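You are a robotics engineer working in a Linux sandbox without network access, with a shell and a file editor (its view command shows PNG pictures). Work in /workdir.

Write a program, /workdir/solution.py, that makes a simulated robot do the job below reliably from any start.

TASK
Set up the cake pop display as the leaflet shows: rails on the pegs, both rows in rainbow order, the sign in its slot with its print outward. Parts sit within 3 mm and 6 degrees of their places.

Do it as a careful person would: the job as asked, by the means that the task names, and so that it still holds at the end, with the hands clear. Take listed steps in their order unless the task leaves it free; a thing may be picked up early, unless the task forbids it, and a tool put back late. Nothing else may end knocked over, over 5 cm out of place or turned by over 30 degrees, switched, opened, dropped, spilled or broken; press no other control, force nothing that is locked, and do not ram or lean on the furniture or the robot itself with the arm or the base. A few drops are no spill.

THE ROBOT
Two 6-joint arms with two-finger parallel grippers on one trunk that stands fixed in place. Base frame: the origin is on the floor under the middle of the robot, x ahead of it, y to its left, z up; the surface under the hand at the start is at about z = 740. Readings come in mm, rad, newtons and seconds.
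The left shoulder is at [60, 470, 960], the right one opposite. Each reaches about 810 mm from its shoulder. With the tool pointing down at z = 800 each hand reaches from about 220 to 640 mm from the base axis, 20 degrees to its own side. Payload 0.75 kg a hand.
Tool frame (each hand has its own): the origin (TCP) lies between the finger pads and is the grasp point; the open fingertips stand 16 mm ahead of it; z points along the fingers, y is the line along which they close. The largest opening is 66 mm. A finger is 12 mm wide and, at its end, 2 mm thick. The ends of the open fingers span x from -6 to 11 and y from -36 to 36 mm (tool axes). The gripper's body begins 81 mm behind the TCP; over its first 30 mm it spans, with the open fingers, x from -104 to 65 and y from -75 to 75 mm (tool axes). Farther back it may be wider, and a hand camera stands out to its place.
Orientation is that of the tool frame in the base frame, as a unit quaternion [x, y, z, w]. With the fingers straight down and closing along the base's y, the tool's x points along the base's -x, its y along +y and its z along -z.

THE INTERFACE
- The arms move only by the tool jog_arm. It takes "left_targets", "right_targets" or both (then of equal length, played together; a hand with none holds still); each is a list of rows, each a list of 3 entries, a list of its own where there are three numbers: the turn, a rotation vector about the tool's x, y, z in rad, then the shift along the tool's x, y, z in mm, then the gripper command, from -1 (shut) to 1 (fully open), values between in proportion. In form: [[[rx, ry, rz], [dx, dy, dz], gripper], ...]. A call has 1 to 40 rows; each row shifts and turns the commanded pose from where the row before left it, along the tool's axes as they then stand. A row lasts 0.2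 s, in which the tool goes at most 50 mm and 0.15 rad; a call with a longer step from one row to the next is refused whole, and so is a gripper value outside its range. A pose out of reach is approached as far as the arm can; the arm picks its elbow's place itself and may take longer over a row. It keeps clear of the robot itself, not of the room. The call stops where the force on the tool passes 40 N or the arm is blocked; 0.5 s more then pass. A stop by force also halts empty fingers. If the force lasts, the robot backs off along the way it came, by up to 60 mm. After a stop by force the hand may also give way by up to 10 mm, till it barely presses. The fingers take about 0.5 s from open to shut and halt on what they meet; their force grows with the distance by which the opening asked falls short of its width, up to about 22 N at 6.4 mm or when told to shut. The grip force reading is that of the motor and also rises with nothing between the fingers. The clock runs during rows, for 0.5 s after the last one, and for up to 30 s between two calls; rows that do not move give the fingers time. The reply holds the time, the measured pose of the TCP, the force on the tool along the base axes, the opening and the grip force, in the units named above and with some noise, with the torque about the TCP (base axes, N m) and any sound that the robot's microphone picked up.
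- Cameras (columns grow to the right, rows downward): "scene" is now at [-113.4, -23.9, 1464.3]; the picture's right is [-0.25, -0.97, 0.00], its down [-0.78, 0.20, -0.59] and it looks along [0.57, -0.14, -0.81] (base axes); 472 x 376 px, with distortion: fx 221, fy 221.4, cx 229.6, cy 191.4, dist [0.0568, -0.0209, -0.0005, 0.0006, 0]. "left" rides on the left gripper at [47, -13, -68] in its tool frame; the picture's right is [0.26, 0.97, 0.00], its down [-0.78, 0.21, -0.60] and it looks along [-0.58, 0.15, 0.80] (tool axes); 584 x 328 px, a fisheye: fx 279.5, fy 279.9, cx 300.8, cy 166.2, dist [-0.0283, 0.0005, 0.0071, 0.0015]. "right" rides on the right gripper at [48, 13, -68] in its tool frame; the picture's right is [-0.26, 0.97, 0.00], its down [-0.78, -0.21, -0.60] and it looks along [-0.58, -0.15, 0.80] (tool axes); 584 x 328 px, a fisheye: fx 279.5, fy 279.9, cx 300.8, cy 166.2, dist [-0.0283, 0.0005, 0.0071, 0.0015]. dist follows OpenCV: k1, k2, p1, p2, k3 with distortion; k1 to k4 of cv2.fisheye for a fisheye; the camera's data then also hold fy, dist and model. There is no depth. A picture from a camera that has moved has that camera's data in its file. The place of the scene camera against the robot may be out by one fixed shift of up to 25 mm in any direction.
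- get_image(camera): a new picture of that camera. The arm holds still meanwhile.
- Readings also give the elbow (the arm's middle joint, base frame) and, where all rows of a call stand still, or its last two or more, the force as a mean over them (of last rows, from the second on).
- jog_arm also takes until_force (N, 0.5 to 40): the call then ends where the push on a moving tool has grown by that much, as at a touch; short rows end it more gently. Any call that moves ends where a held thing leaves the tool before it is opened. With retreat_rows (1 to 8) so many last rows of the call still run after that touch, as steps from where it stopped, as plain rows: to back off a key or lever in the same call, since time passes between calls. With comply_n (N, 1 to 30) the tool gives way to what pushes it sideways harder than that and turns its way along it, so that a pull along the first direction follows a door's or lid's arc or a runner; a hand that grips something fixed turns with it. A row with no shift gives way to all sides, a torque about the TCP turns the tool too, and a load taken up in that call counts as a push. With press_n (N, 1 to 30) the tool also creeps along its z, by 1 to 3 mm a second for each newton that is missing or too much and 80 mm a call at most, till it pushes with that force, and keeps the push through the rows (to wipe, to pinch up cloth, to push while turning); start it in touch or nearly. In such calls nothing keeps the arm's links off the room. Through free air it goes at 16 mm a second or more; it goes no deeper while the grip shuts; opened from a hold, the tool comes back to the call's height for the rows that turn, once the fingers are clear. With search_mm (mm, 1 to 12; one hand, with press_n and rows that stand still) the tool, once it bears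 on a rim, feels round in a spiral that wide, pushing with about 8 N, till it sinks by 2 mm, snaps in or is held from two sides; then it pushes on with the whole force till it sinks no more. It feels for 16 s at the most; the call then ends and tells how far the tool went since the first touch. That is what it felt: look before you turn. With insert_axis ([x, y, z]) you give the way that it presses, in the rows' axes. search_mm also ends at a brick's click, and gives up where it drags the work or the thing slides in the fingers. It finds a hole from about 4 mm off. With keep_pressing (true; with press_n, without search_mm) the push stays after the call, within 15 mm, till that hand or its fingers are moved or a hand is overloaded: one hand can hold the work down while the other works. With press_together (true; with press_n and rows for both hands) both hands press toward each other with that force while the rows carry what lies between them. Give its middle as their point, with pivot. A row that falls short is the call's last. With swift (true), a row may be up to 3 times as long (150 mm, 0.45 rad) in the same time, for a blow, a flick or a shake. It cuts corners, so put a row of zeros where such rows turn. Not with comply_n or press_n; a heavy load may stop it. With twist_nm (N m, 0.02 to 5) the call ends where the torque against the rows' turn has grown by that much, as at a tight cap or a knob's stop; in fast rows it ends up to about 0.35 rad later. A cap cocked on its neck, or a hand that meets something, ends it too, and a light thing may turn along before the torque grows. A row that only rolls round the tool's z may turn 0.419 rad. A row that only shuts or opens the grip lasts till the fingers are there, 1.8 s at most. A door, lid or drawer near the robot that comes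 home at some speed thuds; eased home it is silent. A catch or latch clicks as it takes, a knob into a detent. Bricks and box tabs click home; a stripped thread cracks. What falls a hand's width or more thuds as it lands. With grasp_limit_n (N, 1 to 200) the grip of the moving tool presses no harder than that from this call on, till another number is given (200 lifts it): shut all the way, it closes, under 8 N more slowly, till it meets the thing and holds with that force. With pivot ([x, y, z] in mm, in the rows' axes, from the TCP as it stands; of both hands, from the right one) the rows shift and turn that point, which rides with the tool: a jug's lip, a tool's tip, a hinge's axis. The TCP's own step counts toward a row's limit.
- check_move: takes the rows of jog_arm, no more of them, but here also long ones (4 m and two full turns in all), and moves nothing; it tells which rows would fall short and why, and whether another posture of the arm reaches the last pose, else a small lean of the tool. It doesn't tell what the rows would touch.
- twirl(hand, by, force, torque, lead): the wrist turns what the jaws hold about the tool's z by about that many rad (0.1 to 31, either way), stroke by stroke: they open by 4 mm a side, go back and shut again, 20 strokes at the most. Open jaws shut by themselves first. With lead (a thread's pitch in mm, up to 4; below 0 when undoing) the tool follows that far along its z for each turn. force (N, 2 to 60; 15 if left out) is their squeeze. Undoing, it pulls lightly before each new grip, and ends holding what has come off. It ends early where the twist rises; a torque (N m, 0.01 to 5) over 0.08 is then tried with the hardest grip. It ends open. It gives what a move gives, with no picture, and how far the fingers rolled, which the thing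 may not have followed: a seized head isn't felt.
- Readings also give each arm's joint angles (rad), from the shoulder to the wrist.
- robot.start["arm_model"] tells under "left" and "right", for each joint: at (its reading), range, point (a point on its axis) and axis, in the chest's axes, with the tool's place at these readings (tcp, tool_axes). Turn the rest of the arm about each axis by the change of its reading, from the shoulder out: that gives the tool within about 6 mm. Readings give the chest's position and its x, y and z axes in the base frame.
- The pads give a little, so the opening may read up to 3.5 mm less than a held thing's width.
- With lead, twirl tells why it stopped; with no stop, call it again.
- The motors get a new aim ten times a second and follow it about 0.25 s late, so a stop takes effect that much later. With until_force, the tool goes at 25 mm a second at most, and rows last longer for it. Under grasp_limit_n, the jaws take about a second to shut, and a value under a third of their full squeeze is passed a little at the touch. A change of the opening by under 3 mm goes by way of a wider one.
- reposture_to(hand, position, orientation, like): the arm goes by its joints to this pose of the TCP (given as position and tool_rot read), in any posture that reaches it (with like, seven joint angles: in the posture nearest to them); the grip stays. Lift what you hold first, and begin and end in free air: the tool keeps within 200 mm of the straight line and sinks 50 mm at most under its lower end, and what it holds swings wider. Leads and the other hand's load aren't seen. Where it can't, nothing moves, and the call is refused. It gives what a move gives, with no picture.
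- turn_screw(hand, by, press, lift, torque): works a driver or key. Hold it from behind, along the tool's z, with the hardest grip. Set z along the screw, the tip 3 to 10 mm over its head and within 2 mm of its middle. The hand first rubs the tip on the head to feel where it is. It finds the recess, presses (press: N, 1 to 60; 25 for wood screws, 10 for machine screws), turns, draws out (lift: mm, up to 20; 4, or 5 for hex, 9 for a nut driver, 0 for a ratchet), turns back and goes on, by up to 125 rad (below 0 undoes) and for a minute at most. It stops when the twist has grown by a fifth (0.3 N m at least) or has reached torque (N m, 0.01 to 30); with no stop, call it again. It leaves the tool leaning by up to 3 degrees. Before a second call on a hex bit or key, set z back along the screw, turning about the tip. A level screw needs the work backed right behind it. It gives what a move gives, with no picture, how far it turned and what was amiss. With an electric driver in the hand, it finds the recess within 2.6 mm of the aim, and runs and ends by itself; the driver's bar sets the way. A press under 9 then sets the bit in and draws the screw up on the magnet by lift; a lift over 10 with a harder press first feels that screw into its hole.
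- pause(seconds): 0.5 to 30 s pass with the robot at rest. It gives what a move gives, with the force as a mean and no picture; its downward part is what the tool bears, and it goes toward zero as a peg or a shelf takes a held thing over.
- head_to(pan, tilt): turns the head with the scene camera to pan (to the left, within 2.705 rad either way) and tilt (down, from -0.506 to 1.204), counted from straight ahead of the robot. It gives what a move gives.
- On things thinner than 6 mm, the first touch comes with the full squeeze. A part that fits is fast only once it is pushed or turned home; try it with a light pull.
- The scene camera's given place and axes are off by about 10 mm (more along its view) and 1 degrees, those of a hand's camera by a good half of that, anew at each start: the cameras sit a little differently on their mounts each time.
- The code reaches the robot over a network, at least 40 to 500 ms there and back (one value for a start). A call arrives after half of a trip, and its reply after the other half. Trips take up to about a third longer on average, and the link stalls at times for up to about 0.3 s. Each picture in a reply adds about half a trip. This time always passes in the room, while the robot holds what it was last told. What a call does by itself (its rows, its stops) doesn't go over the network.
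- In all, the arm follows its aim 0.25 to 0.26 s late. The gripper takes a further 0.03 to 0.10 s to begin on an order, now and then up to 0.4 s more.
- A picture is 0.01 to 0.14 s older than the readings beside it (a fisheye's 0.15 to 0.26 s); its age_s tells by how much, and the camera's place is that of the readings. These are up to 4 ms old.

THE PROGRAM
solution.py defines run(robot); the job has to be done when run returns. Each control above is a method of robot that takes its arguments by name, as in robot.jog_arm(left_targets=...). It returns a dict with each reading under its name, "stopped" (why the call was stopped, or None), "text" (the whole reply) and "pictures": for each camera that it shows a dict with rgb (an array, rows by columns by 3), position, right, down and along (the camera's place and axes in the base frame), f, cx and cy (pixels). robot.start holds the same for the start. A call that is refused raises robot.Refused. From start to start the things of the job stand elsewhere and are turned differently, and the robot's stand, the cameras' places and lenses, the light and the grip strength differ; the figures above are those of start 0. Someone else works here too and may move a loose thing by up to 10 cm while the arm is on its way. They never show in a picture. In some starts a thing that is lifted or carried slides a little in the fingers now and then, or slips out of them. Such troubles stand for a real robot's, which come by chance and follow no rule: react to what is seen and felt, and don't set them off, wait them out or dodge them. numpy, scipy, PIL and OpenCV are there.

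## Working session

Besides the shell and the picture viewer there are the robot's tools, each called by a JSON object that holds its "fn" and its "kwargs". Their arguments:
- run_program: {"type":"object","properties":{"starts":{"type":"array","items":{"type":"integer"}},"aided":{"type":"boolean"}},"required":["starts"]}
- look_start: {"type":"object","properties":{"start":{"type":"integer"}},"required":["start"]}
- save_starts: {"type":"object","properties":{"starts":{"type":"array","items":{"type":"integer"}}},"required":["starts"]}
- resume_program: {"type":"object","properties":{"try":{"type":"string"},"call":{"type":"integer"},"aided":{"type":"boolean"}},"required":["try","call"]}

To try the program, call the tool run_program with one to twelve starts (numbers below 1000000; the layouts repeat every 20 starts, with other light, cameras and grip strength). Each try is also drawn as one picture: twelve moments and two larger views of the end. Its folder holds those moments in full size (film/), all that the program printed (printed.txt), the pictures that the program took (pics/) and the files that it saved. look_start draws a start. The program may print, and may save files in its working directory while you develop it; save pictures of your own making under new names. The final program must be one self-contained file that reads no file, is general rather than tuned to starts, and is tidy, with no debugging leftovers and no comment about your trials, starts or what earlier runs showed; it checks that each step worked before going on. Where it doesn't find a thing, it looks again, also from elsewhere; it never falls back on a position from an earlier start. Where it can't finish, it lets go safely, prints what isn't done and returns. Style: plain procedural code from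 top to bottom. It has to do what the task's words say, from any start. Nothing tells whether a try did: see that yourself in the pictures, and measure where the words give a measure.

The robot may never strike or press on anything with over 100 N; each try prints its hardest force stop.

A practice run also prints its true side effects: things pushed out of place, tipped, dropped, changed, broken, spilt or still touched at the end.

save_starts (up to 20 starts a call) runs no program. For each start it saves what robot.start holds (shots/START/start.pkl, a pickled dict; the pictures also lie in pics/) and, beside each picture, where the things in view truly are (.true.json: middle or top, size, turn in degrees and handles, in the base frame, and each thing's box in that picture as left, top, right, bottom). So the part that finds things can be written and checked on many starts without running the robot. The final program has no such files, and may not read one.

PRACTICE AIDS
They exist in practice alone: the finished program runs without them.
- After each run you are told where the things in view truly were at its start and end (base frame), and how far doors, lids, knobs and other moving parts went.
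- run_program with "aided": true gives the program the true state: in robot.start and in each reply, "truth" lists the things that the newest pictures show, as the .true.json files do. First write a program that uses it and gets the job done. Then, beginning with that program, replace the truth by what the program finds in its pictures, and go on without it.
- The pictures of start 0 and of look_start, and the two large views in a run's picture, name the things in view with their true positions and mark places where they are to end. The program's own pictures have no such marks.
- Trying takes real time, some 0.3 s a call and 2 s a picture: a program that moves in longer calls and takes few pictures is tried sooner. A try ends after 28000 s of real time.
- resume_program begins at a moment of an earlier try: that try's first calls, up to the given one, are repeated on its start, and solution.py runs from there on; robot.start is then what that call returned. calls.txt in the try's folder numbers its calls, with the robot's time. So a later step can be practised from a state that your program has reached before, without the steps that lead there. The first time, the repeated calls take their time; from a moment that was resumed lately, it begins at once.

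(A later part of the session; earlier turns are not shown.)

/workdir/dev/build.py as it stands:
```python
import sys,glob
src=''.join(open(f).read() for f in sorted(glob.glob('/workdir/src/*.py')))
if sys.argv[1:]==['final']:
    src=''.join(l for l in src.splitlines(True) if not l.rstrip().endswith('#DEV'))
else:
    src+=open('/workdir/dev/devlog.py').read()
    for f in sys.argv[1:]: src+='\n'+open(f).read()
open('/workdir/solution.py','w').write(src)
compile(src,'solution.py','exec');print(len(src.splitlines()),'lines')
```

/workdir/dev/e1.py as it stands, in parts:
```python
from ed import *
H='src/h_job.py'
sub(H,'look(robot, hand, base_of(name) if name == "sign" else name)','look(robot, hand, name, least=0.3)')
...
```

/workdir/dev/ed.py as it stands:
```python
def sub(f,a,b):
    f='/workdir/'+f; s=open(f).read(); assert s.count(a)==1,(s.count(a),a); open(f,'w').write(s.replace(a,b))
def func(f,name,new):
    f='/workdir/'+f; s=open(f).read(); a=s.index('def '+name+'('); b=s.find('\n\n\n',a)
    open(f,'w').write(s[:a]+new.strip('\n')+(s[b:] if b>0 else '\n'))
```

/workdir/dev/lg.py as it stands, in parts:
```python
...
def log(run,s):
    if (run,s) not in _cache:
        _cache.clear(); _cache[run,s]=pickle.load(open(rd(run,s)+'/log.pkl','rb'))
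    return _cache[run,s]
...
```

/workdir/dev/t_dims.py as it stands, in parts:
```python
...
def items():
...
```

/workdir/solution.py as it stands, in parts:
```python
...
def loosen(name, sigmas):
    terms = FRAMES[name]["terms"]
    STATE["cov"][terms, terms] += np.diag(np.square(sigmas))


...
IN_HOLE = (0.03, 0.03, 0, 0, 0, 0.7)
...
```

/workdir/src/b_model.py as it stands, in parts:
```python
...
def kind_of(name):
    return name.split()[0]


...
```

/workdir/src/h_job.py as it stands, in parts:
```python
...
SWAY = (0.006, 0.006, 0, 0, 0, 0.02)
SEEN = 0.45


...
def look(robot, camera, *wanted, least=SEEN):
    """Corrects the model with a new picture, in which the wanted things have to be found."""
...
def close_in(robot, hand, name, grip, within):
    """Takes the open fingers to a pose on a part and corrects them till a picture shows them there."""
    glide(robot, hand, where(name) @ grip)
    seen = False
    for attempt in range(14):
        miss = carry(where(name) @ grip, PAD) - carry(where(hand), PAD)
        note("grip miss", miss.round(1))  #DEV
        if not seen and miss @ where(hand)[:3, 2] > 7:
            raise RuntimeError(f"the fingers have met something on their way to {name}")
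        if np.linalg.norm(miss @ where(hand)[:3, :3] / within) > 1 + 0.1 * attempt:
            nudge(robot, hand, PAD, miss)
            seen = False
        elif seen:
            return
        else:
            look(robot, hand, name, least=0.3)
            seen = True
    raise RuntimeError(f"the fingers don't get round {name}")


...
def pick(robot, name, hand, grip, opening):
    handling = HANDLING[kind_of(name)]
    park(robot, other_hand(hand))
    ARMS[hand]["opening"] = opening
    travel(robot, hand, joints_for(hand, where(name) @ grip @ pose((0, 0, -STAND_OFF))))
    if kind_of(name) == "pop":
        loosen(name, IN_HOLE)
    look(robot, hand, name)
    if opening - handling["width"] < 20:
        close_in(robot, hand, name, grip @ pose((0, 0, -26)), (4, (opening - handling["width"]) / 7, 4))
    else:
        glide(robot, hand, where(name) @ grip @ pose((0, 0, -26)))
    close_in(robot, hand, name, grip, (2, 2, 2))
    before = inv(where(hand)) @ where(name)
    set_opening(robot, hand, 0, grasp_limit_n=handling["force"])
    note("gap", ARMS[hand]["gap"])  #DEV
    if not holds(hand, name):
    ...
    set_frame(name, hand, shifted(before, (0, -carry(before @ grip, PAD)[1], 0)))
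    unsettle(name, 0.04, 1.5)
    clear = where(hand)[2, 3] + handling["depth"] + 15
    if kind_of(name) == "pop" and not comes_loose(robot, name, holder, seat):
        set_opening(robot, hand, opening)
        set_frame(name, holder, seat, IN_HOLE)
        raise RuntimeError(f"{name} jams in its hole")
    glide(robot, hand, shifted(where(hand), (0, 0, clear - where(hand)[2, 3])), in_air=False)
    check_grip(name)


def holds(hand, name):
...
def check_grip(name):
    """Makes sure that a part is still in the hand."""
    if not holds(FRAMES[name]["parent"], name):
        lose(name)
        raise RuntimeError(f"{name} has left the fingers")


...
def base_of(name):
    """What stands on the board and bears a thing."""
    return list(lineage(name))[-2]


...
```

```bash
cd /workdir/dev; cat > sc2.py <<'E'
exec(open('lg.py').read())
import re,collections
res=collections.defaultdict(list)
for d in sorted(glob.glob('/workdir/runs/01[45]_*')):
    m=re.match(r'.*/(\d+)_.*start(\d+)',d); r,s=int(m[1]),int(m[2])
    L=[e for e in log(r,s) if e[2] not in('call','state','drive')]
    ph=None
    for i,e in enumerate(L):
        if e[2]=='bring': ph='pick'
        if e[2]=='gap': ph='carry'
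        if e[2]=='look' and e[4]:
            p=ph
            if L[i+1][2] in('seated','slid'): p=L[i+1][2]
            for k,v in e[4].items(): res[p,kind_of(k)].append((float(v),s,e[0]))
            ph={'pick':'close','carry':'watch'}.get(ph,ph)
        if e[2]=='survey':
            for k,v in e[4].items(): res['survey',kind_of(k)].append((float(v),s,e[0]))
        if e[2]=='views':
            for k,v in e[3].items(): res['views',kind_of(k)].append((round(float(np.mean(v)),2),s,e[0]))
for k in sorted(res): print(k,len(res[k]),sorted(res[k])[:9])
E
python sc2.py
```

```text
('carry', 'pop') 311 [(1.0, 60, 79), (1.0, 60, 106), (1.0, 60, 130), (1.0, 60, 153), (1.0, 60, 179), (1.0, 60, 211), (1.0, 60, 236), (1.0, 60, 267), (1.0, 60, 290)]
('carry', 'rail') 48 [(0.46, 71, 16), (0.47, 82, 16), (0.49, 64, 16), (0.54, 67, 18), (0.55, 78, 16), (0.56, 60, 43), (0.57, 76, 17), (0.59, 65, 16), (0.6, 63, 39)]
('carry', 'sign') 24 [(0.62, 76, 517), (0.69, 65, 441), (0.69, 74, 448), (0.69, 77, 443), (0.73, 78, 465), (0.75, 71, 420), (0.76, 61, 444), (0.77, 66, 461), (0.77, 86, 456)]
('carry', 'stand') 383 [(0.65, 67, 326), (0.67, 72, 16), (0.68, 63, 39), (0.68, 77, 16), (0.68, 79, 16), (0.69, 66, 329), (0.69, 77, 420), (0.7, 64, 16), (0.7, 67, 18)]
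('close', 'pop') 355 [(0.6, 61, 261), (0.61, 77, 231), (0.62, 74, 275), (0.63, 65, 409), (0.64, 60, 73), (0.64, 66, 68), (0.64, 68, 64), (0.66, 60, 230), (0.66, 64, 360)]
('close', 'rail') 54 [(0.5, 72, 53), (0.52, 79, 39), (0.52, 86, 42), (0.58, 62, 48), (0.59, 77, 38), (0.62, 79, 49), (0.63, 82, 36), (0.63, 86, 11), (0.7, 73, 42)]
('close', 'sign') 30 [(0.47, 62, 450), (0.47, 86, 451), (0.48, 65, 436), (0.55, 68, 467), (0.56, 70, 422), (0.58, 74, 443), (0.6, 62, 470), (0.6, 64, 414), (0.6, 72, 462)]
('pick', 'pop') 311 [(0.51, 76, 323), (0.52, 61, 258), (0.52, 62, 277), (0.52, 70, 254), (0.52, 74, 272), (0.52, 86, 256), (0.53, 65, 272), (0.54, 72, 281), (0.54, 77, 268)]
('pick', 'rail') 56 [(0.04, 72, 43), (0.05, 63, 8), (0.06, 62, 39), (0.07, 74, 8), (0.09, 70, 8), (0.76, 61, 8), (0.79, 66, 8), (0.79, 86, 8), (0.8, 60, 35)]
('pick', 'sign') 25 [(0.56, 78, 457), (0.58, 66, 453), (0.58, 68, 464), (0.58, 86, 448), (0.59, 60, 416), (0.59, 61, 436), (0.59, 64, 409), (0.59, 65, 432), (0.59, 72, 458)]
('seated', 'pop') 311 [(0.51, 65, 269), (0.51, 75, 259), (0.52, 76, 320), (0.53, 78, 264), (0.54, 65, 298), (0.54, 69, 264), (0.54, 72, 306), (0.57, 61, 140), (0.57, 66, 287)]
('seated', 'rail') 48 [(0.71, 81, 30), (0.74, 60, 32), (0.74, 70, 41), (0.74, 71, 34), (0.74, 72, 40), (0.74, 73, 36), (0.75, 61, 31), (0.75, 62, 36), (0.75, 64, 35)]
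('seated', 'sign') 24 [(0.69, 81, 454), (0.76, 76, 536), (0.79, 60, 442), (0.79, 66, 477), (0.79, 68, 487), (0.8, 61, 465), (0.8, 65, 464), (0.8, 71, 434), (0.8, 74, 466)]
('slid', 'sign') 25 [(0.72, 81, 452), (0.73, 76, 534), (0.76, 68, 485), (0.76, 72, 486), (0.77, 64, 436), (0.77, 79, 448), (0.77, 83, 440), (0.78, 63, 481), (0.78, 65, 462)]
('survey', 'block') 70 [(0.69, 63, 486), (0.72, 62, 454), (0.72, 62, 493), (0.72, 74, 469), (0.72, 79, 453), (0.75, 60, 445), (0.75, 64, 441), (0.75, 70, 450), (0.76, 72, 491)]
('survey', 'rail') 11 [(0.02, 63, 10), (0.02, 72, 46), (0.12, 70, 10), (0.12, 74, 11), (0.13, 62, 41), (0.13, 63, 21), (0.69, 63, 21), (0.7, 63, 10), (0.8, 70, 10)]
('survey', 'rest') 35 [(0.69, 70, 10), (0.72, 62, 41), (0.73, 72, 46), (0.75, 74, 11), (0.76, 61, 235), (0.76, 63, 21), (0.77, 62, 454), (0.79, 76, 52), (0.8, 63, 10)]
('survey', 'stand') 35 [(0.71, 72, 46), (0.72, 74, 11), (0.76, 76, 52), (0.77, 63, 10), (0.77, 63, 21), (0.78, 76, 539), (0.78, 79, 42), (0.79, 62, 454), (0.79, 70, 10)]
('views', 'pop') 418 [(0.54, 62, 495), (0.57, 62, 43), (0.58, 63, 12), (0.59, 72, 493), (0.6, 72, 493), (0.61, 61, 237), (0.61, 74, 13), (0.61, 76, 54), (0.62, 60, 447)]
('views', 'rail') 69 [(0.64, 61, 237), (0.73, 72, 48), (0.73, 79, 44), (0.74, 62, 43), (0.74, 76, 54), (0.74, 76, 541), (0.75, 62, 456), (0.75, 72, 493), (0.76, 62, 495)]
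('views', 'sign') 34 [(0.53, 86, 480), (0.56, 83, 447), (0.57, 65, 469), (0.58, 76, 54), (0.59, 60, 447), (0.59, 69, 478), (0.6, 66, 482), (0.62, 63, 488), (0.62, 70, 12)]
('watch', 'pop') 1566 [(1.0, 60, 81), (1.0, 60, 83), (1.0, 60, 88), (1.0, 60, 90), (1.0, 60, 92), (1.0, 60, 108), (1.0, 60, 111), (1.0, 60, 114), (1.0, 60, 116)]
('watch', 'rail') 209 [(0.6, 63, 48), (0.6, 82, 24), (0.61, 81, 24), (0.62, 64, 29), (0.62, 65, 30), (0.62, 74, 47), (0.62, 75, 26), (0.63, 60, 26), (0.63, 65, 33)]
('watch', 'sign') 85 [(0.63, 76, 531), (0.73, 81, 440), (0.74, 76, 519), (0.76, 73, 420), (0.76, 81, 449), (0.77, 76, 526), (0.78, 68, 474), (0.78, 77, 445), (0.79, 67, 400)]
('watch', 'stand') 1860 [(0.64, 66, 21), (0.64, 72, 30), (0.64, 76, 19), (0.65, 63, 45), (0.65, 70, 32), (0.65, 71, 50), (0.65, 77, 22), (0.66, 62, 24), (0.66, 66, 24)]
```

```bash
cd /workdir/dev; cat > e9.py <<'E'
from ed import *
f='src/h_job.py'
sub(f,"SEEN = 0.45\n","SEEN, GLIMPSED = 0.45, 0.33  # the shares of a thing's edges that have to be found\n")
sub(f,"look(robot, hand, name, least=0.3)","look(robot, hand, name, least=GLIMPSED)")
sub(f,"""        loosen(name, IN_HOLE)
    look(robot, hand, name)
""","""        loosen(name, IN_HOLE)
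    look(robot, hand, name, least=GLIMPSED)
""")
sub(f,"""        check_grip(name)
    look(robot, cameras[0], name, base_of(holder))
""","""        check_grip(name)
    look(robot, cameras[0], name, base_of(holder), least=GLIMPSED)
""")
E
python e9.py && python build.py final; cp -r /workdir/src /workdir/tmp/src017; cd /workdir; awk 'length>120' solution.py | wc -l; grep -n -i "note(\|snapshot\|DEV\|open(\|truth\|pickle" solution.py; python -m pyflakes solution.py 2>&1 | head; cat > /workdir/dev/unused.py <<'E'
import ast,collections,builtins,symtable
src=open('/workdir/solution.py').read()
t=ast.parse(src)
loads=collections.Counter(n.id for n in ast.walk(t) if isinstance(n,ast.Name) and isinstance(n.ctx,ast.Load))
top=set()
for n in t.body:
    if isinstance(n,ast.FunctionDef): top.add(n.name)
    elif isinstance(n,ast.Assign): top|={x.id for tg in n.targets for x in ast.walk(tg) if isinstance(x,ast.Name)}
    elif isinstance(n,(ast.Import,ast.ImportFrom)): top|={(a.asname or a.name) for a in n.names}
print('unused',[x for x in top if not loads[x]])
def walk(s):
    for y in s.get_symbols():
        if y.is_global() and y.get_name() not in top and not hasattr(builtins,y.get_name()): print('undefined',s.get_name(),y.get_name())
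    for c in s.get_children(): walk(c)
walk(symtable.symtable(src,'s','exec'))
for f in t.body:
    if isinstance(f,ast.FunctionDef):
        st={n.id for n in ast.walk(f) if isinstance(n,ast.Name) and isinstance(n.ctx,ast.Store)}|{a.arg for a in f.args.args}
        ld={n.id for n in ast.walk(f) if isinstance(n,ast.Name) and isinstance(n.ctx,ast.Load)}
        if st-ld-{'_'}: print('unused local',f.name,st-ld-{'_'})
E
python dev/unused.py
```

```text
1702 lines
0
python3.13: No module named pyflakes
unused ['run']
undefined top b
undefined top i
undefined top side
undefined top s
undefined top xs
undefined top top
undefined top x
undefined top _
undefined top z
undefined top y
undefined top word
undefined top low
```

{"fn": "run_program", "kwargs": {"starts": [100,101,102,103,104,105,106,107,108,109,110,111]}}

```text
start 100: the program ran to its end; ended at 635 s after 461 calls; force stops 0; side effects: none; picture: runs/017_start100/film.png
truly, at the start (base frame, mm): stepped display stand middle [488.0, -50.0, 794.0], turned -88.0 degrees; wooden rail middle [362.0, -54.0, 760.0], turned -88.0 degrees; wooden rail middle [294.0, -56.0, 760.0], turned -88.0 degrees; red cake pop middle [396.0, 181.0, 805.0], turned -88.0 degrees; orange cake pop middle [394.0, 241.0, 805.0], turned -88.0 degrees; yellow cake pop middle [517.0, 185.0, 805.0], turned -88.0 degrees; green cake pop middle [454.0, 243.0, 805.0], turned -88.0 degrees; blue cake pop middle [456.0, 183.0, 805.0], turned -88.0 degrees; purple cake pop middle [514.0, 245.0, 805.0], turned -88.0 degrees; red cake pop middle [471.0, -281.0, 805.0], turned -88.0 degrees; orange cake pop middle [473.0, -341.0, 805.0], turned -88.0 degrees; yellow cake pop middle [531.0, -279.0, 805.0], turned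 -88.0 degrees; green cake pop middle [533.0, -339.0, 805.0], turned -88.0 degrees; blue cake pop middle [411.0, -283.0, 805.0], turned -88.0 degrees; purple cake pop middle [413.0, -343.0, 805.0], turned -88.0 degrees; name sign middle [319.0, -327.0, 774.0], turned -88.0 degrees
truly, at the end (base frame, mm): stepped display stand middle [488.0, -50.0, 794.0], turned -88.0 degrees; wooden rail middle [534.0, -49.0, 836.0], turned -88.0 degrees; wooden rail middle [476.0, -50.0, 794.0], turned -88.0 degrees; red cake pop middle [531.0, 64.0, 880.0], turned -129.0 degrees; orange cake pop middle [532.0, 18.0, 880.0], turned -125.0 degrees; yellow cake pop middle [477.0, -30.0, 838.0], turned -119.0 degrees; green cake pop middle [477.0, -75.0, 838.0], turned -138.0 degrees; blue cake pop middle [479.0, -121.0, 838.0], turned -164.0 degrees; purple cake pop middle [482.0, -163.0, 838.0], turned -65.0 degrees; red cake pop middle [473.0, 67.0, 838.0], turned -46.0 degrees; orange cake pop middle [475.0, 21.0, 838.0], turned -45.0 degrees; yellow cake pop middle [535.0, -23.0, 880.0], turned -160.0 degrees; green cake pop middle [535.0, -69.0, 880.0], turned 28.0 degrees; blue cake pop middle [538.0, -116.0, 880.0], turned -75.0 degrees; purple cake pop middle [539.0, -164.0, 880.0], turned -78.0 degrees; name sign middle [432.0, -51.0, 773.0], turned -88.0 degrees
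Looking again: the right arm stopped: stopped in row 9 (right hand): the held thing left the tool; the commanded pose is now the measured one
The display is set up.

start 101: the program ran to its end; ended at 77 s after 42 calls; force stops 0; side effects: none; picture: runs/017_start101/film.png
truly, at the start (base frame, mm): stepped display stand middle [489.0, -30.0, 794.0], turned -90.0 degrees; wooden rail middle [363.0, -30.0, 761.0], turned -90.0 degrees; wooden rail middle [295.0, -30.0, 761.0], turned -90.0 degrees; red cake pop middle [408.0, 201.0, 806.0], turned -90.0 degrees; orange cake pop middle [408.0, 263.0, 806.0], turned -90.0 degrees; yellow cake pop middle [528.0, 202.0, 806.0], turned -90.0 degrees; green cake pop middle [468.0, 260.0, 806.0], turned -90.0 degrees; blue cake pop middle [468.0, 200.0, 806.0], turned -90.0 degrees; purple cake pop middle [528.0, 260.0, 806.0], turned -90.0 degrees; red cake pop middle [468.0, -261.0, 805.0], turned -90.0 degrees; orange cake pop middle [468.0, -321.0, 805.0], turned -90.0 degrees; yellow cake pop middle [528.0, -261.0, 805.0], turned -90.0 degrees; green cake pop middle [528.0, -321.0, 805.0], turned -90.0 degrees; blue cake pop middle [408.0, -261.0, 805.0], turned -90.0 degrees; purple cake pop middle [408.0, -321.0, 805.0], turned -90.0 degrees; name sign middle [311.0, -302.0, 774.0], turned -90.0 degrees
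truly, at the end (base frame, mm): stepped display stand middle [489.0, -30.0, 794.0], turned -90.0 degrees; wooden rail middle [363.0, -30.0, 761.0], turned -90.0 degrees; wooden rail middle [321.0, -24.0, 761.0], turned -88.0 degrees; red cake pop middle [408.0, 201.0, 806.0], turned -90.0 degrees; orange cake pop middle [408.0, 263.0, 806.0], turned -90.0 degrees; yellow cake pop middle [528.0, 202.0, 806.0], turned -90.0 degrees; green cake pop middle [468.0, 260.0, 806.0], turned -90.0 degrees; blue cake pop middle [468.0, 200.0, 806.0], turned -90.0 degrees; purple cake pop middle [528.0, 260.0, 806.0], turned -90.0 degrees; red cake pop middle [468.0, -260.0, 805.0], turned -90.0 degrees; orange cake pop middle [468.0, -320.0, 805.0], turned -90.0 degrees; yellow cake pop middle [528.0, -261.0, 805.0], turned -90.0 degrees; green cake pop middle [528.0, -320.0, 805.0], turned -90.0 degrees; blue cake pop middle [408.0, -260.0, 805.0], turned -90.0 degrees; purple cake pop middle [408.0, -320.0, 805.0], turned -90.0 degrees; name sign middle [311.0, -302.0, 774.0], turned -90.0 degrees
Looking again: the right arm stopped: stopped in row 8 (right hand): the held thing left the tool; the commanded pose is now the measured one
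Not done: the back rail with its row, the front rail with its row, the sign.

start 102: the program ran to its end; ended at 552 s after 443 calls; force stops 0; side effects: none; picture: runs/017_start102/film.png
truly, at the start (base frame, mm): stepped display stand middle [495.0, -39.0, 794.0], turned -90.0 degrees; wooden rail middle [369.0, -40.0, 761.0], turned -90.0 degrees; wooden rail middle [301.0, -40.0, 761.0], turned -90.0 degrees; red cake pop middle [412.0, 194.0, 806.0], turned -90.0 degrees; orange cake pop middle [412.0, 254.0, 806.0], turned -90.0 degrees; yellow cake pop middle [532.0, 195.0, 806.0], turned -90.0 degrees; green cake pop middle [471.0, 253.0, 806.0], turned -90.0 degrees; blue cake pop middle [472.0, 195.0, 806.0], turned -90.0 degrees; purple cake pop middle [532.0, 252.0, 806.0], turned -90.0 degrees; red cake pop middle [475.0, -269.0, 805.0], turned -90.0 degrees; orange cake pop middle [476.0, -329.0, 805.0], turned -90.0 degrees; yellow cake pop middle [535.0, -269.0, 805.0], turned -90.0 degrees; green cake pop middle [536.0, -329.0, 805.0], turned -90.0 degrees; blue cake pop middle [415.0, -270.0, 805.0], turned -90.0 degrees; purple cake pop middle [416.0, -330.0, 805.0], turned -90.0 degrees; name sign middle [319.0, -312.0, 774.0], turned -90.0 degrees
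truly, at the end (base frame, mm): stepped display stand middle [495.0, -39.0, 794.0], turned -90.0 degrees; wooden rail middle [540.0, -39.0, 837.0], turned -90.0 degrees; wooden rail middle [483.0, -39.0, 795.0], turned -89.0 degrees; red cake pop middle [541.0, 74.0, 881.0], turned -134.0 degrees; orange cake pop middle [541.0, 28.0, 881.0], turned -141.0 degrees; yellow cake pop middle [485.0, -18.0, 839.0], turned -124.0 degrees; green cake pop middle [483.0, -64.0, 839.0], turned -129.0 degrees; blue cake pop middle [484.0, -110.0, 839.0], turned -153.0 degrees; purple cake pop middle [486.0, -152.0, 838.0], turned -28.0 degrees; red cake pop middle [483.0, 78.0, 839.0], turned -26.0 degrees; orange cake pop middle [484.0, 32.0, 839.0], turned -35.0 degrees; yellow cake pop middle [538.0, -14.0, 881.0], turned 4.0 degrees; green cake pop middle [542.0, -64.0, 881.0], turned 3.0 degrees; blue cake pop middle [543.0, -105.0, 880.0], turned -61.0 degrees; purple cake pop middle [543.0, -151.0, 880.0], turned -59.0 degrees; name sign middle [439.0, -39.0, 773.0], turned -90.0 degrees
The display is set up.

start 103: the program ran to its end; ended at 604 s after 436 calls; force stops 0; side effects: none; picture: runs/017_start103/film.png
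truly, at the start (base frame, mm): stepped display stand middle [493.0, -53.0, 794.0], turned -87.0 degrees; wooden rail middle [367.0, -59.0, 760.0], turned -87.0 degrees; wooden rail middle [299.0, -62.0, 760.0], turned -87.0 degrees; red cake pop middle [398.0, 177.0, 805.0], turned -87.0 degrees; orange cake pop middle [395.0, 236.0, 805.0], turned -87.0 degrees; yellow cake pop middle [518.0, 182.0, 805.0], turned -87.0 degrees; green cake pop middle [455.0, 239.0, 805.0], turned -87.0 degrees; blue cake pop middle [458.0, 179.0, 805.0], turned -87.0 degrees; purple cake pop middle [515.0, 242.0, 805.0], turned -87.0 degrees; red cake pop middle [479.0, -284.0, 805.0], turned -87.0 degrees; orange cake pop middle [482.0, -344.0, 805.0], turned -87.0 degrees; yellow cake pop middle [539.0, -281.0, 805.0], turned -87.0 degrees; green cake pop middle [542.0, -341.0, 805.0], turned -87.0 degrees; blue cake pop middle [419.0, -287.0, 805.0], turned -87.0 degrees; purple cake pop middle [422.0, -347.0, 805.0], turned -87.0 degrees; name sign middle [328.0, -333.0, 774.0], turned -87.0 degrees
truly, at the end (base frame, mm): stepped display stand middle [493.0, -53.0, 794.0], turned -87.0 degrees; wooden rail middle [538.0, -51.0, 836.0], turned -87.0 degrees; wooden rail middle [480.0, -53.0, 794.0], turned -87.0 degrees; red cake pop middle [534.0, 62.0, 880.0], turned -129.0 degrees; orange cake pop middle [535.0, 16.0, 880.0], turned -127.0 degrees; yellow cake pop middle [481.0, -32.0, 838.0], turned -119.0 degrees; green cake pop middle [482.0, -79.0, 838.0], turned -149.0 degrees; blue cake pop middle [486.0, -123.0, 838.0], turned -158.0 degrees; purple cake pop middle [488.0, -167.0, 838.0], turned -77.0 degrees; red cake pop middle [477.0, 64.0, 838.0], turned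 -45.0 degrees; orange cake pop middle [479.0, 18.0, 838.0], turned -45.0 degrees; yellow cake pop middle [539.0, -28.0, 880.0], turned -170.0 degrees; green cake pop middle [539.0, -71.0, 880.0], turned 24.0 degrees; blue cake pop middle [544.0, -118.0, 880.0], turned -73.0 degrees; purple cake pop middle [546.0, -165.0, 880.0], turned -67.0 degrees; name sign middle [437.0, -56.0, 773.0], turned -87.0 degrees
Looking again: rail 1 not seen where expected
The display is set up.

start 104: the program ran to its end; ended at 618 s after 444 calls; force stops 0; side effects: none; picture: runs/017_start104/film.png
truly, at the start (base frame, mm): stepped display stand middle [494.0, -52.0, 794.0], turned -88.0 degrees; wooden rail middle [368.0, -56.0, 760.0], turned -88.0 degrees; wooden rail middle [300.0, -59.0, 760.0], turned -88.0 degrees; red cake pop middle [402.0, 178.0, 805.0], turned -88.0 degrees; orange cake pop middle [400.0, 238.0, 805.0], turned -88.0 degrees; yellow cake pop middle [522.0, 182.0, 805.0], turned -88.0 degrees; green cake pop middle [460.0, 240.0, 805.0], turned -88.0 degrees; blue cake pop middle [462.0, 180.0, 805.0], turned -88.0 degrees; purple cake pop middle [520.0, 242.0, 805.0], turned -88.0 degrees; red cake pop middle [477.0, -283.0, 805.0], turned -88.0 degrees; orange cake pop middle [479.0, -343.0, 805.0], turned -88.0 degrees; yellow cake pop middle [537.0, -281.0, 805.0], turned -88.0 degrees; green cake pop middle [539.0, -341.0, 805.0], turned -88.0 degrees; blue cake pop middle [417.0, -285.0, 805.0], turned -88.0 degrees; purple cake pop middle [419.0, -345.0, 805.0], turned -88.0 degrees; name sign middle [325.0, -330.0, 774.0], turned -88.0 degrees
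truly, at the end (base frame, mm): stepped display stand middle [494.0, -52.0, 794.0], turned -88.0 degrees; wooden rail middle [539.0, -51.0, 836.0], turned -88.0 degrees; wooden rail middle [481.0, -52.0, 794.0], turned -88.0 degrees; red cake pop middle [536.0, 62.0, 880.0], turned -130.0 degrees; orange cake pop middle [539.0, 16.0, 880.0], turned -141.0 degrees; yellow cake pop middle [483.0, -31.0, 838.0], turned -120.0 degrees; green cake pop middle [483.0, -76.0, 838.0], turned -81.0 degrees; blue cake pop middle [628.0, 232.0, 778.0], turned -44.0 degrees; purple cake pop middle [487.0, -167.0, 838.0], turned -122.0 degrees; red cake pop middle [478.0, 65.0, 838.0], turned -36.0 degrees; orange cake pop middle [481.0, 19.0, 838.0], turned -45.0 degrees; yellow cake pop middle [538.0, -26.0, 880.0], turned -4.0 degrees; green cake pop middle [542.0, -72.0, 880.0], turned -7.0 degrees; blue cake pop middle [543.0, -119.0, 880.0], turned -72.0 degrees; purple cake pop middle [546.0, -166.0, 880.0], turned -58.0 degrees; name sign middle [438.0, -54.0, 773.0], turned -88.0 degrees
Looking again: the left arm stopped: stopped in row 7 (left hand): the held thing left the tool; the commanded pose is now the measured one
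Not done: the blue pop of the front row.

start 105: the program ran to its end; ended at 556 s after 463 calls; force stops 0; side effects: none; picture: runs/017_start105/film.png
truly, at the start (base frame, mm): stepped display stand middle [489.0, -30.0, 794.0], turned -90.0 degrees; wooden rail middle [363.0, -30.0, 761.0], turned -90.0 degrees; wooden rail middle [295.0, -30.0, 761.0], turned -90.0 degrees; red cake pop middle [408.0, 201.0, 806.0], turned -90.0 degrees; orange cake pop middle [408.0, 263.0, 806.0], turned -90.0 degrees; yellow cake pop middle [528.0, 202.0, 806.0], turned -90.0 degrees; green cake pop middle [468.0, 260.0, 806.0], turned -90.0 degrees; blue cake pop middle [468.0, 200.0, 806.0], turned -90.0 degrees; purple cake pop middle [528.0, 260.0, 806.0], turned -90.0 degrees; red cake pop middle [468.0, -261.0, 805.0], turned -90.0 degrees; orange cake pop middle [468.0, -321.0, 805.0], turned -90.0 degrees; yellow cake pop middle [528.0, -261.0, 805.0], turned -90.0 degrees; green cake pop middle [528.0, -321.0, 805.0], turned -90.0 degrees; blue cake pop middle [408.0, -261.0, 805.0], turned -90.0 degrees; purple cake pop middle [408.0, -321.0, 805.0], turned -90.0 degrees; name sign middle [311.0, -302.0, 774.0], turned -90.0 degrees
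truly, at the end (base frame, mm): stepped display stand middle [489.0, -29.0, 794.0], turned -90.0 degrees; wooden rail middle [534.0, -29.0, 837.0], turned -90.0 degrees; wooden rail middle [477.0, -29.0, 795.0], turned -90.0 degrees; red cake pop middle [536.0, 84.0, 881.0], turned -132.0 degrees; orange cake pop middle [537.0, 37.0, 881.0], turned -78.0 degrees; yellow cake pop middle [479.0, -9.0, 839.0], turned -123.0 degrees; green cake pop middle [478.0, -55.0, 839.0], turned -117.0 degrees; blue cake pop middle [479.0, -98.0, 839.0], turned -134.0 degrees; purple cake pop middle [480.0, -142.0, 839.0], turned 12.0 degrees; red cake pop middle [479.0, 88.0, 839.0], turned -38.0 degrees; orange cake pop middle [478.0, 42.0, 839.0], turned -27.0 degrees; yellow cake pop middle [537.0, -9.0, 881.0], turned -79.0 degrees; green cake pop middle [536.0, -54.0, 881.0], turned 4.0 degrees; blue cake pop middle [537.0, -96.0, 881.0], turned -61.0 degrees; purple cake pop middle [537.0, -142.0, 880.0], turned -62.0 degrees; name sign middle [433.0, -30.0, 773.0], turned -90.0 degrees
The display is set up.

start 106: the program ran to its end; ended at 706 s after 446 calls; force stops 0; side effects: none; picture: runs/017_start106/film.png
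truly, at the start (base frame, mm): stepped display stand middle [496.0, -34.0, 794.0], turned -91.0 degrees; wooden rail middle [370.0, -33.0, 761.0], turned -91.0 degrees; wooden rail middle [302.0, -32.0, 761.0], turned -91.0 degrees; red cake pop middle [418.0, 199.0, 806.0], turned -91.0 degrees; orange cake pop middle [418.0, 260.0, 806.0], turned -91.0 degrees; yellow cake pop middle [538.0, 199.0, 806.0], turned -91.0 degrees; green cake pop middle [478.0, 257.0, 806.0], turned -91.0 degrees; blue cake pop middle [478.0, 200.0, 806.0], turned -91.0 degrees; purple cake pop middle [538.0, 256.0, 806.0], turned -91.0 degrees; red cake pop middle [472.0, -264.0, 805.0], turned -91.0 degrees; orange cake pop middle [471.0, -324.0, 805.0], turned -91.0 degrees; yellow cake pop middle [531.0, -266.0, 805.0], turned -91.0 degrees; green cake pop middle [531.0, -325.0, 805.0], turned -91.0 degrees; blue cake pop middle [412.0, -264.0, 805.0], turned -91.0 degrees; purple cake pop middle [411.0, -324.0, 805.0], turned -91.0 degrees; name sign middle [314.0, -304.0, 774.0], turned -91.0 degrees
truly, at the end (base frame, mm): stepped display stand middle [496.0, -34.0, 794.0], turned -91.0 degrees; wooden rail middle [541.0, -35.0, 837.0], turned -91.0 degrees; wooden rail middle [484.0, -34.0, 795.0], turned -91.0 degrees; red cake pop middle [545.0, 78.0, 881.0], turned -147.0 degrees; orange cake pop middle [543.0, 32.0, 881.0], turned -131.0 degrees; yellow cake pop middle [484.0, -13.0, 839.0], turned -134.0 degrees; green cake pop middle [484.0, -59.0, 838.0], turned -135.0 degrees; blue cake pop middle [483.0, -105.0, 838.0], turned -143.0 degrees; purple cake pop middle [485.0, -147.0, 838.0], turned -110.0 degrees; red cake pop middle [487.0, 83.0, 839.0], turned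 -46.0 degrees; orange cake pop middle [487.0, 37.0, 838.0], turned -26.0 degrees; yellow cake pop middle [540.0, -10.0, 880.0], turned 1.0 degrees; green cake pop middle [543.0, -56.0, 880.0], turned -1.0 degrees; blue cake pop middle [543.0, -101.0, 880.0], turned -68.0 degrees; purple cake pop middle [542.0, -148.0, 880.0], turned -62.0 degrees; name sign middle [440.0, -34.0, 773.0], turned -91.0 degrees
The display is set up.

start 107: the program ran to its end; ended at 653 s after 434 calls; force stops 0; side effects: none; picture: runs/017_start107/film.png
truly, at the start (base frame, mm): stepped display stand middle [489.0, -30.0, 794.0], turned -90.0 degrees; wooden rail middle [363.0, -30.0, 761.0], turned -90.0 degrees; wooden rail middle [295.0, -30.0, 761.0], turned -90.0 degrees; red cake pop middle [408.0, 201.0, 806.0], turned -90.0 degrees; orange cake pop middle [408.0, 263.0, 806.0], turned -90.0 degrees; yellow cake pop middle [528.0, 202.0, 806.0], turned -90.0 degrees; green cake pop middle [468.0, 261.0, 806.0], turned -90.0 degrees; blue cake pop middle [468.0, 201.0, 806.0], turned -90.0 degrees; purple cake pop middle [528.0, 261.0, 806.0], turned -90.0 degrees; red cake pop middle [468.0, -261.0, 805.0], turned -90.0 degrees; orange cake pop middle [468.0, -321.0, 805.0], turned -90.0 degrees; yellow cake pop middle [528.0, -261.0, 805.0], turned -90.0 degrees; green cake pop middle [528.0, -320.0, 805.0], turned -90.0 degrees; blue cake pop middle [408.0, -261.0, 805.0], turned -90.0 degrees; purple cake pop middle [408.0, -321.0, 805.0], turned -90.0 degrees; name sign middle [311.0, -302.0, 774.0], turned -90.0 degrees
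truly, at the end (base frame, mm): stepped display stand middle [489.0, -29.0, 795.0], turned -90.0 degrees; wooden rail middle [534.0, -30.0, 837.0], turned -90.0 degrees; wooden rail middle [476.0, -30.0, 795.0], turned -90.0 degrees; red cake pop middle [535.0, 83.0, 881.0], turned -123.0 degrees; orange cake pop middle [536.0, 37.0, 881.0], turned -122.0 degrees; yellow cake pop middle [478.0, -9.0, 839.0], turned -123.0 degrees; green cake pop middle [476.0, -55.0, 839.0], turned -161.0 degrees; blue cake pop middle [477.0, -101.0, 839.0], turned -128.0 degrees; purple cake pop middle [477.0, -143.0, 839.0], turned -49.0 degrees; red cake pop middle [477.0, 87.0, 839.0], turned -41.0 degrees; orange cake pop middle [478.0, 42.0, 839.0], turned -26.0 degrees; yellow cake pop middle [536.0, -9.0, 881.0], turned -171.0 degrees; green cake pop middle [536.0, -55.0, 881.0], turned 3.0 degrees; blue cake pop middle [537.0, -96.0, 881.0], turned -67.0 degrees; purple cake pop middle [537.0, -142.0, 881.0], turned -64.0 degrees; name sign middle [433.0, -30.0, 774.0], turned -90.0 degrees
The display is set up.

start 108: the program ran to its end; ended at 581 s after 498 calls; force stops 0; side effects: none; picture: runs/017_start108/film.png
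truly, at the start (base frame, mm): stepped display stand middle [490.0, -35.0, 794.0], turned -89.0 degrees; wooden rail middle [364.0, -38.0, 761.0], turned -89.0 degrees; wooden rail middle [296.0, -39.0, 761.0], turned -89.0 degrees; red cake pop middle [403.0, 195.0, 806.0], turned -89.0 degrees; orange cake pop middle [402.0, 255.0, 806.0], turned -89.0 degrees; yellow cake pop middle [523.0, 198.0, 806.0], turned -89.0 degrees; green cake pop middle [462.0, 255.0, 806.0], turned -89.0 degrees; blue cake pop middle [463.0, 195.0, 806.0], turned -89.0 degrees; purple cake pop middle [522.0, 256.0, 806.0], turned -89.0 degrees; red cake pop middle [474.0, -266.0, 805.0], turned -89.0 degrees; orange cake pop middle [475.0, -326.0, 805.0], turned -89.0 degrees; yellow cake pop middle [534.0, -265.0, 805.0], turned -89.0 degrees; green cake pop middle [535.0, -325.0, 805.0], turned -89.0 degrees; blue cake pop middle [414.0, -268.0, 805.0], turned -89.0 degrees; purple cake pop middle [415.0, -327.0, 805.0], turned -89.0 degrees; name sign middle [318.0, -311.0, 774.0], turned -89.0 degrees
truly, at the end (base frame, mm): stepped display stand middle [489.0, -35.0, 794.0], turned -89.0 degrees; wooden rail middle [535.0, -34.0, 837.0], turned -89.0 degrees; wooden rail middle [477.0, -35.0, 795.0], turned -89.0 degrees; red cake pop middle [530.0, 78.0, 881.0], turned -144.0 degrees; orange cake pop middle [535.0, 33.0, 881.0], turned -129.0 degrees; yellow cake pop middle [474.0, -14.0, 839.0], turned -132.0 degrees; green cake pop middle [476.0, -60.0, 839.0], turned -132.0 degrees; blue cake pop middle [477.0, -106.0, 839.0], turned -130.0 degrees; purple cake pop middle [477.0, -149.0, 839.0], turned -21.0 degrees; red cake pop middle [472.0, 82.0, 839.0], turned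 -33.0 degrees; orange cake pop middle [473.0, 36.0, 839.0], turned -48.0 degrees; yellow cake pop middle [537.0, -14.0, 881.0], turned -66.0 degrees; green cake pop middle [538.0, -55.0, 881.0], turned 12.0 degrees; blue cake pop middle [539.0, -101.0, 881.0], turned -74.0 degrees; purple cake pop middle [540.0, -147.0, 881.0], turned -67.0 degrees; name sign middle [434.0, -36.0, 773.0], turned -89.0 degrees
The display is set up.

start 109: the program ran to its end; ended at 664 s after 472 calls; force stops 0; side effects: none; picture: runs/017_start109/film.png
truly, at the start (base frame, mm): stepped display stand middle [489.0, -30.0, 794.0], turned -90.0 degrees; wooden rail middle [363.0, -30.0, 761.0], turned -90.0 degrees; wooden rail middle [295.0, -30.0, 761.0], turned -90.0 degrees; red cake pop middle [408.0, 201.0, 806.0], turned -90.0 degrees; orange cake pop middle [408.0, 263.0, 806.0], turned -90.0 degrees; yellow cake pop middle [528.0, 202.0, 806.0], turned -90.0 degrees; green cake pop middle [468.0, 260.0, 806.0], turned -90.0 degrees; blue cake pop middle [468.0, 200.0, 806.0], turned -90.0 degrees; purple cake pop middle [528.0, 260.0, 806.0], turned -90.0 degrees; red cake pop middle [468.0, -261.0, 805.0], turned -90.0 degrees; orange cake pop middle [468.0, -321.0, 805.0], turned -90.0 degrees; yellow cake pop middle [528.0, -261.0, 805.0], turned -90.0 degrees; green cake pop middle [528.0, -321.0, 805.0], turned -90.0 degrees; blue cake pop middle [408.0, -261.0, 805.0], turned -90.0 degrees; purple cake pop middle [408.0, -321.0, 805.0], turned -90.0 degrees; name sign middle [311.0, -302.0, 774.0], turned -90.0 degrees
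truly, at the end (base frame, mm): stepped display stand middle [489.0, -29.0, 795.0], turned -90.0 degrees; wooden rail middle [534.0, -30.0, 837.0], turned -90.0 degrees; wooden rail middle [476.0, -29.0, 795.0], turned -90.0 degrees; red cake pop middle [536.0, 83.0, 881.0], turned -133.0 degrees; orange cake pop middle [536.0, 37.0, 881.0], turned -127.0 degrees; yellow cake pop middle [479.0, -8.0, 839.0], turned -123.0 degrees; green cake pop middle [476.0, -54.0, 839.0], turned -163.0 degrees; blue cake pop middle [475.0, -100.0, 839.0], turned -131.0 degrees; purple cake pop middle [479.0, -142.0, 839.0], turned 0.0 degrees; red cake pop middle [478.0, 88.0, 839.0], turned -38.0 degrees; orange cake pop middle [479.0, 42.0, 839.0], turned -34.0 degrees; yellow cake pop middle [537.0, -5.0, 881.0], turned -169.0 degrees; green cake pop middle [536.0, -51.0, 881.0], turned 2.0 degrees; blue cake pop middle [537.0, -96.0, 881.0], turned -67.0 degrees; purple cake pop middle [537.0, -142.0, 881.0], turned -62.0 degrees; name sign middle [433.0, -30.0, 774.0], turned -90.0 degrees
The display is set up.

start 110: the program ran to its end; ended at 631 s after 433 calls; force stops 0; side effects: none; picture: runs/017_start110/film.png
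truly, at the start (base frame, mm): stepped display stand middle [489.0, -30.0, 794.0], turned -90.0 degrees; wooden rail middle [363.0, -30.0, 761.0], turned -90.0 degrees; wooden rail middle [295.0, -30.0, 761.0], turned -90.0 degrees; red cake pop middle [408.0, 201.0, 806.0], turned -90.0 degrees; orange cake pop middle [408.0, 263.0, 806.0], turned -90.0 degrees; yellow cake pop middle [528.0, 202.0, 806.0], turned -90.0 degrees; green cake pop middle [468.0, 261.0, 806.0], turned -90.0 degrees; blue cake pop middle [468.0, 201.0, 806.0], turned -90.0 degrees; purple cake pop middle [528.0, 261.0, 806.0], turned -90.0 degrees; red cake pop middle [468.0, -261.0, 805.0], turned -90.0 degrees; orange cake pop middle [468.0, -321.0, 805.0], turned -90.0 degrees; yellow cake pop middle [528.0, -261.0, 805.0], turned -90.0 degrees; green cake pop middle [528.0, -320.0, 805.0], turned -90.0 degrees; blue cake pop middle [408.0, -261.0, 805.0], turned -90.0 degrees; purple cake pop middle [408.0, -321.0, 805.0], turned -90.0 degrees; name sign middle [311.0, -302.0, 774.0], turned -90.0 degrees
truly, at the end (base frame, mm): stepped display stand middle [489.0, -30.0, 794.0], turned -90.0 degrees; wooden rail middle [534.0, -30.0, 837.0], turned -90.0 degrees; wooden rail middle [477.0, -30.0, 795.0], turned -90.0 degrees; red cake pop middle [536.0, 83.0, 881.0], turned -133.0 degrees; orange cake pop middle [536.0, 37.0, 881.0], turned -132.0 degrees; yellow cake pop middle [479.0, -8.0, 839.0], turned -124.0 degrees; green cake pop middle [477.0, -55.0, 839.0], turned -121.0 degrees; blue cake pop middle [477.0, -101.0, 839.0], turned -132.0 degrees; purple cake pop middle [474.0, -142.0, 839.0], turned -17.0 degrees; red cake pop middle [478.0, 87.0, 839.0], turned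 -40.0 degrees; orange cake pop middle [478.0, 41.0, 839.0], turned -38.0 degrees; yellow cake pop middle [537.0, -5.0, 881.0], turned -170.0 degrees; green cake pop middle [536.0, -51.0, 881.0], turned 2.0 degrees; blue cake pop middle [537.0, -97.0, 881.0], turned -67.0 degrees; purple cake pop middle [537.0, -143.0, 881.0], turned -61.0 degrees; name sign middle [433.0, -30.0, 773.0], turned -90.0 degrees
The display is set up.

start 111: the program ran to its end; ended at 647 s after 424 calls; force stops 0; side effects: none; picture: runs/017_start111/film.png
truly, at the start (base frame, mm): stepped display stand middle [489.0, -48.0, 794.0], turned -89.0 degrees; wooden rail middle [363.0, -49.0, 760.0], turned -89.0 degrees; wooden rail middle [295.0, -50.0, 760.0], turned -89.0 degrees; red cake pop middle [402.0, 185.0, 805.0], turned -90.0 degrees; orange cake pop middle [402.0, 245.0, 805.0], turned -89.0 degrees; yellow cake pop middle [523.0, 186.0, 805.0], turned -89.0 degrees; green cake pop middle [462.0, 245.0, 805.0], turned -89.0 degrees; blue cake pop middle [462.0, 185.0, 805.0], turned -89.0 degrees; purple cake pop middle [522.0, 246.0, 805.0], turned -89.0 degrees; red cake pop middle [467.0, -279.0, 805.0], turned -89.0 degrees; orange cake pop middle [467.0, -339.0, 805.0], turned -90.0 degrees; yellow cake pop middle [527.0, -278.0, 805.0], turned -89.0 degrees; green cake pop middle [527.0, -338.0, 805.0], turned -89.0 degrees; blue cake pop middle [407.0, -279.0, 805.0], turned -89.0 degrees; purple cake pop middle [407.0, -339.0, 805.0], turned -90.0 degrees; name sign middle [314.0, -322.0, 774.0], turned -89.0 degrees
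truly, at the end (base frame, mm): stepped display stand middle [489.0, -48.0, 794.0], turned -89.0 degrees; wooden rail middle [535.0, -48.0, 836.0], turned -89.0 degrees; wooden rail middle [477.0, -49.0, 794.0], turned -89.0 degrees; red cake pop middle [535.0, 65.0, 880.0], turned -130.0 degrees; orange cake pop middle [536.0, 19.0, 880.0], turned -140.0 degrees; yellow cake pop middle [478.0, -28.0, 838.0], turned -131.0 degrees; green cake pop middle [479.0, -74.0, 838.0], turned -80.0 degrees; blue cake pop middle [478.0, -120.0, 838.0], turned -152.0 degrees; purple cake pop middle [480.0, -162.0, 838.0], turned -50.0 degrees; red cake pop middle [476.0, 68.0, 838.0], turned -36.0 degrees; orange cake pop middle [477.0, 22.0, 838.0], turned -48.0 degrees; yellow cake pop middle [536.0, -23.0, 880.0], turned -161.0 degrees; green cake pop middle [537.0, -68.0, 880.0], turned 22.0 degrees; blue cake pop middle [537.0, -115.0, 880.0], turned -77.0 degrees; purple cake pop middle [538.0, -162.0, 880.0], turned -78.0 degrees; name sign middle [433.0, -49.0, 773.0], turned -89.0 degrees
The display is set up.
```

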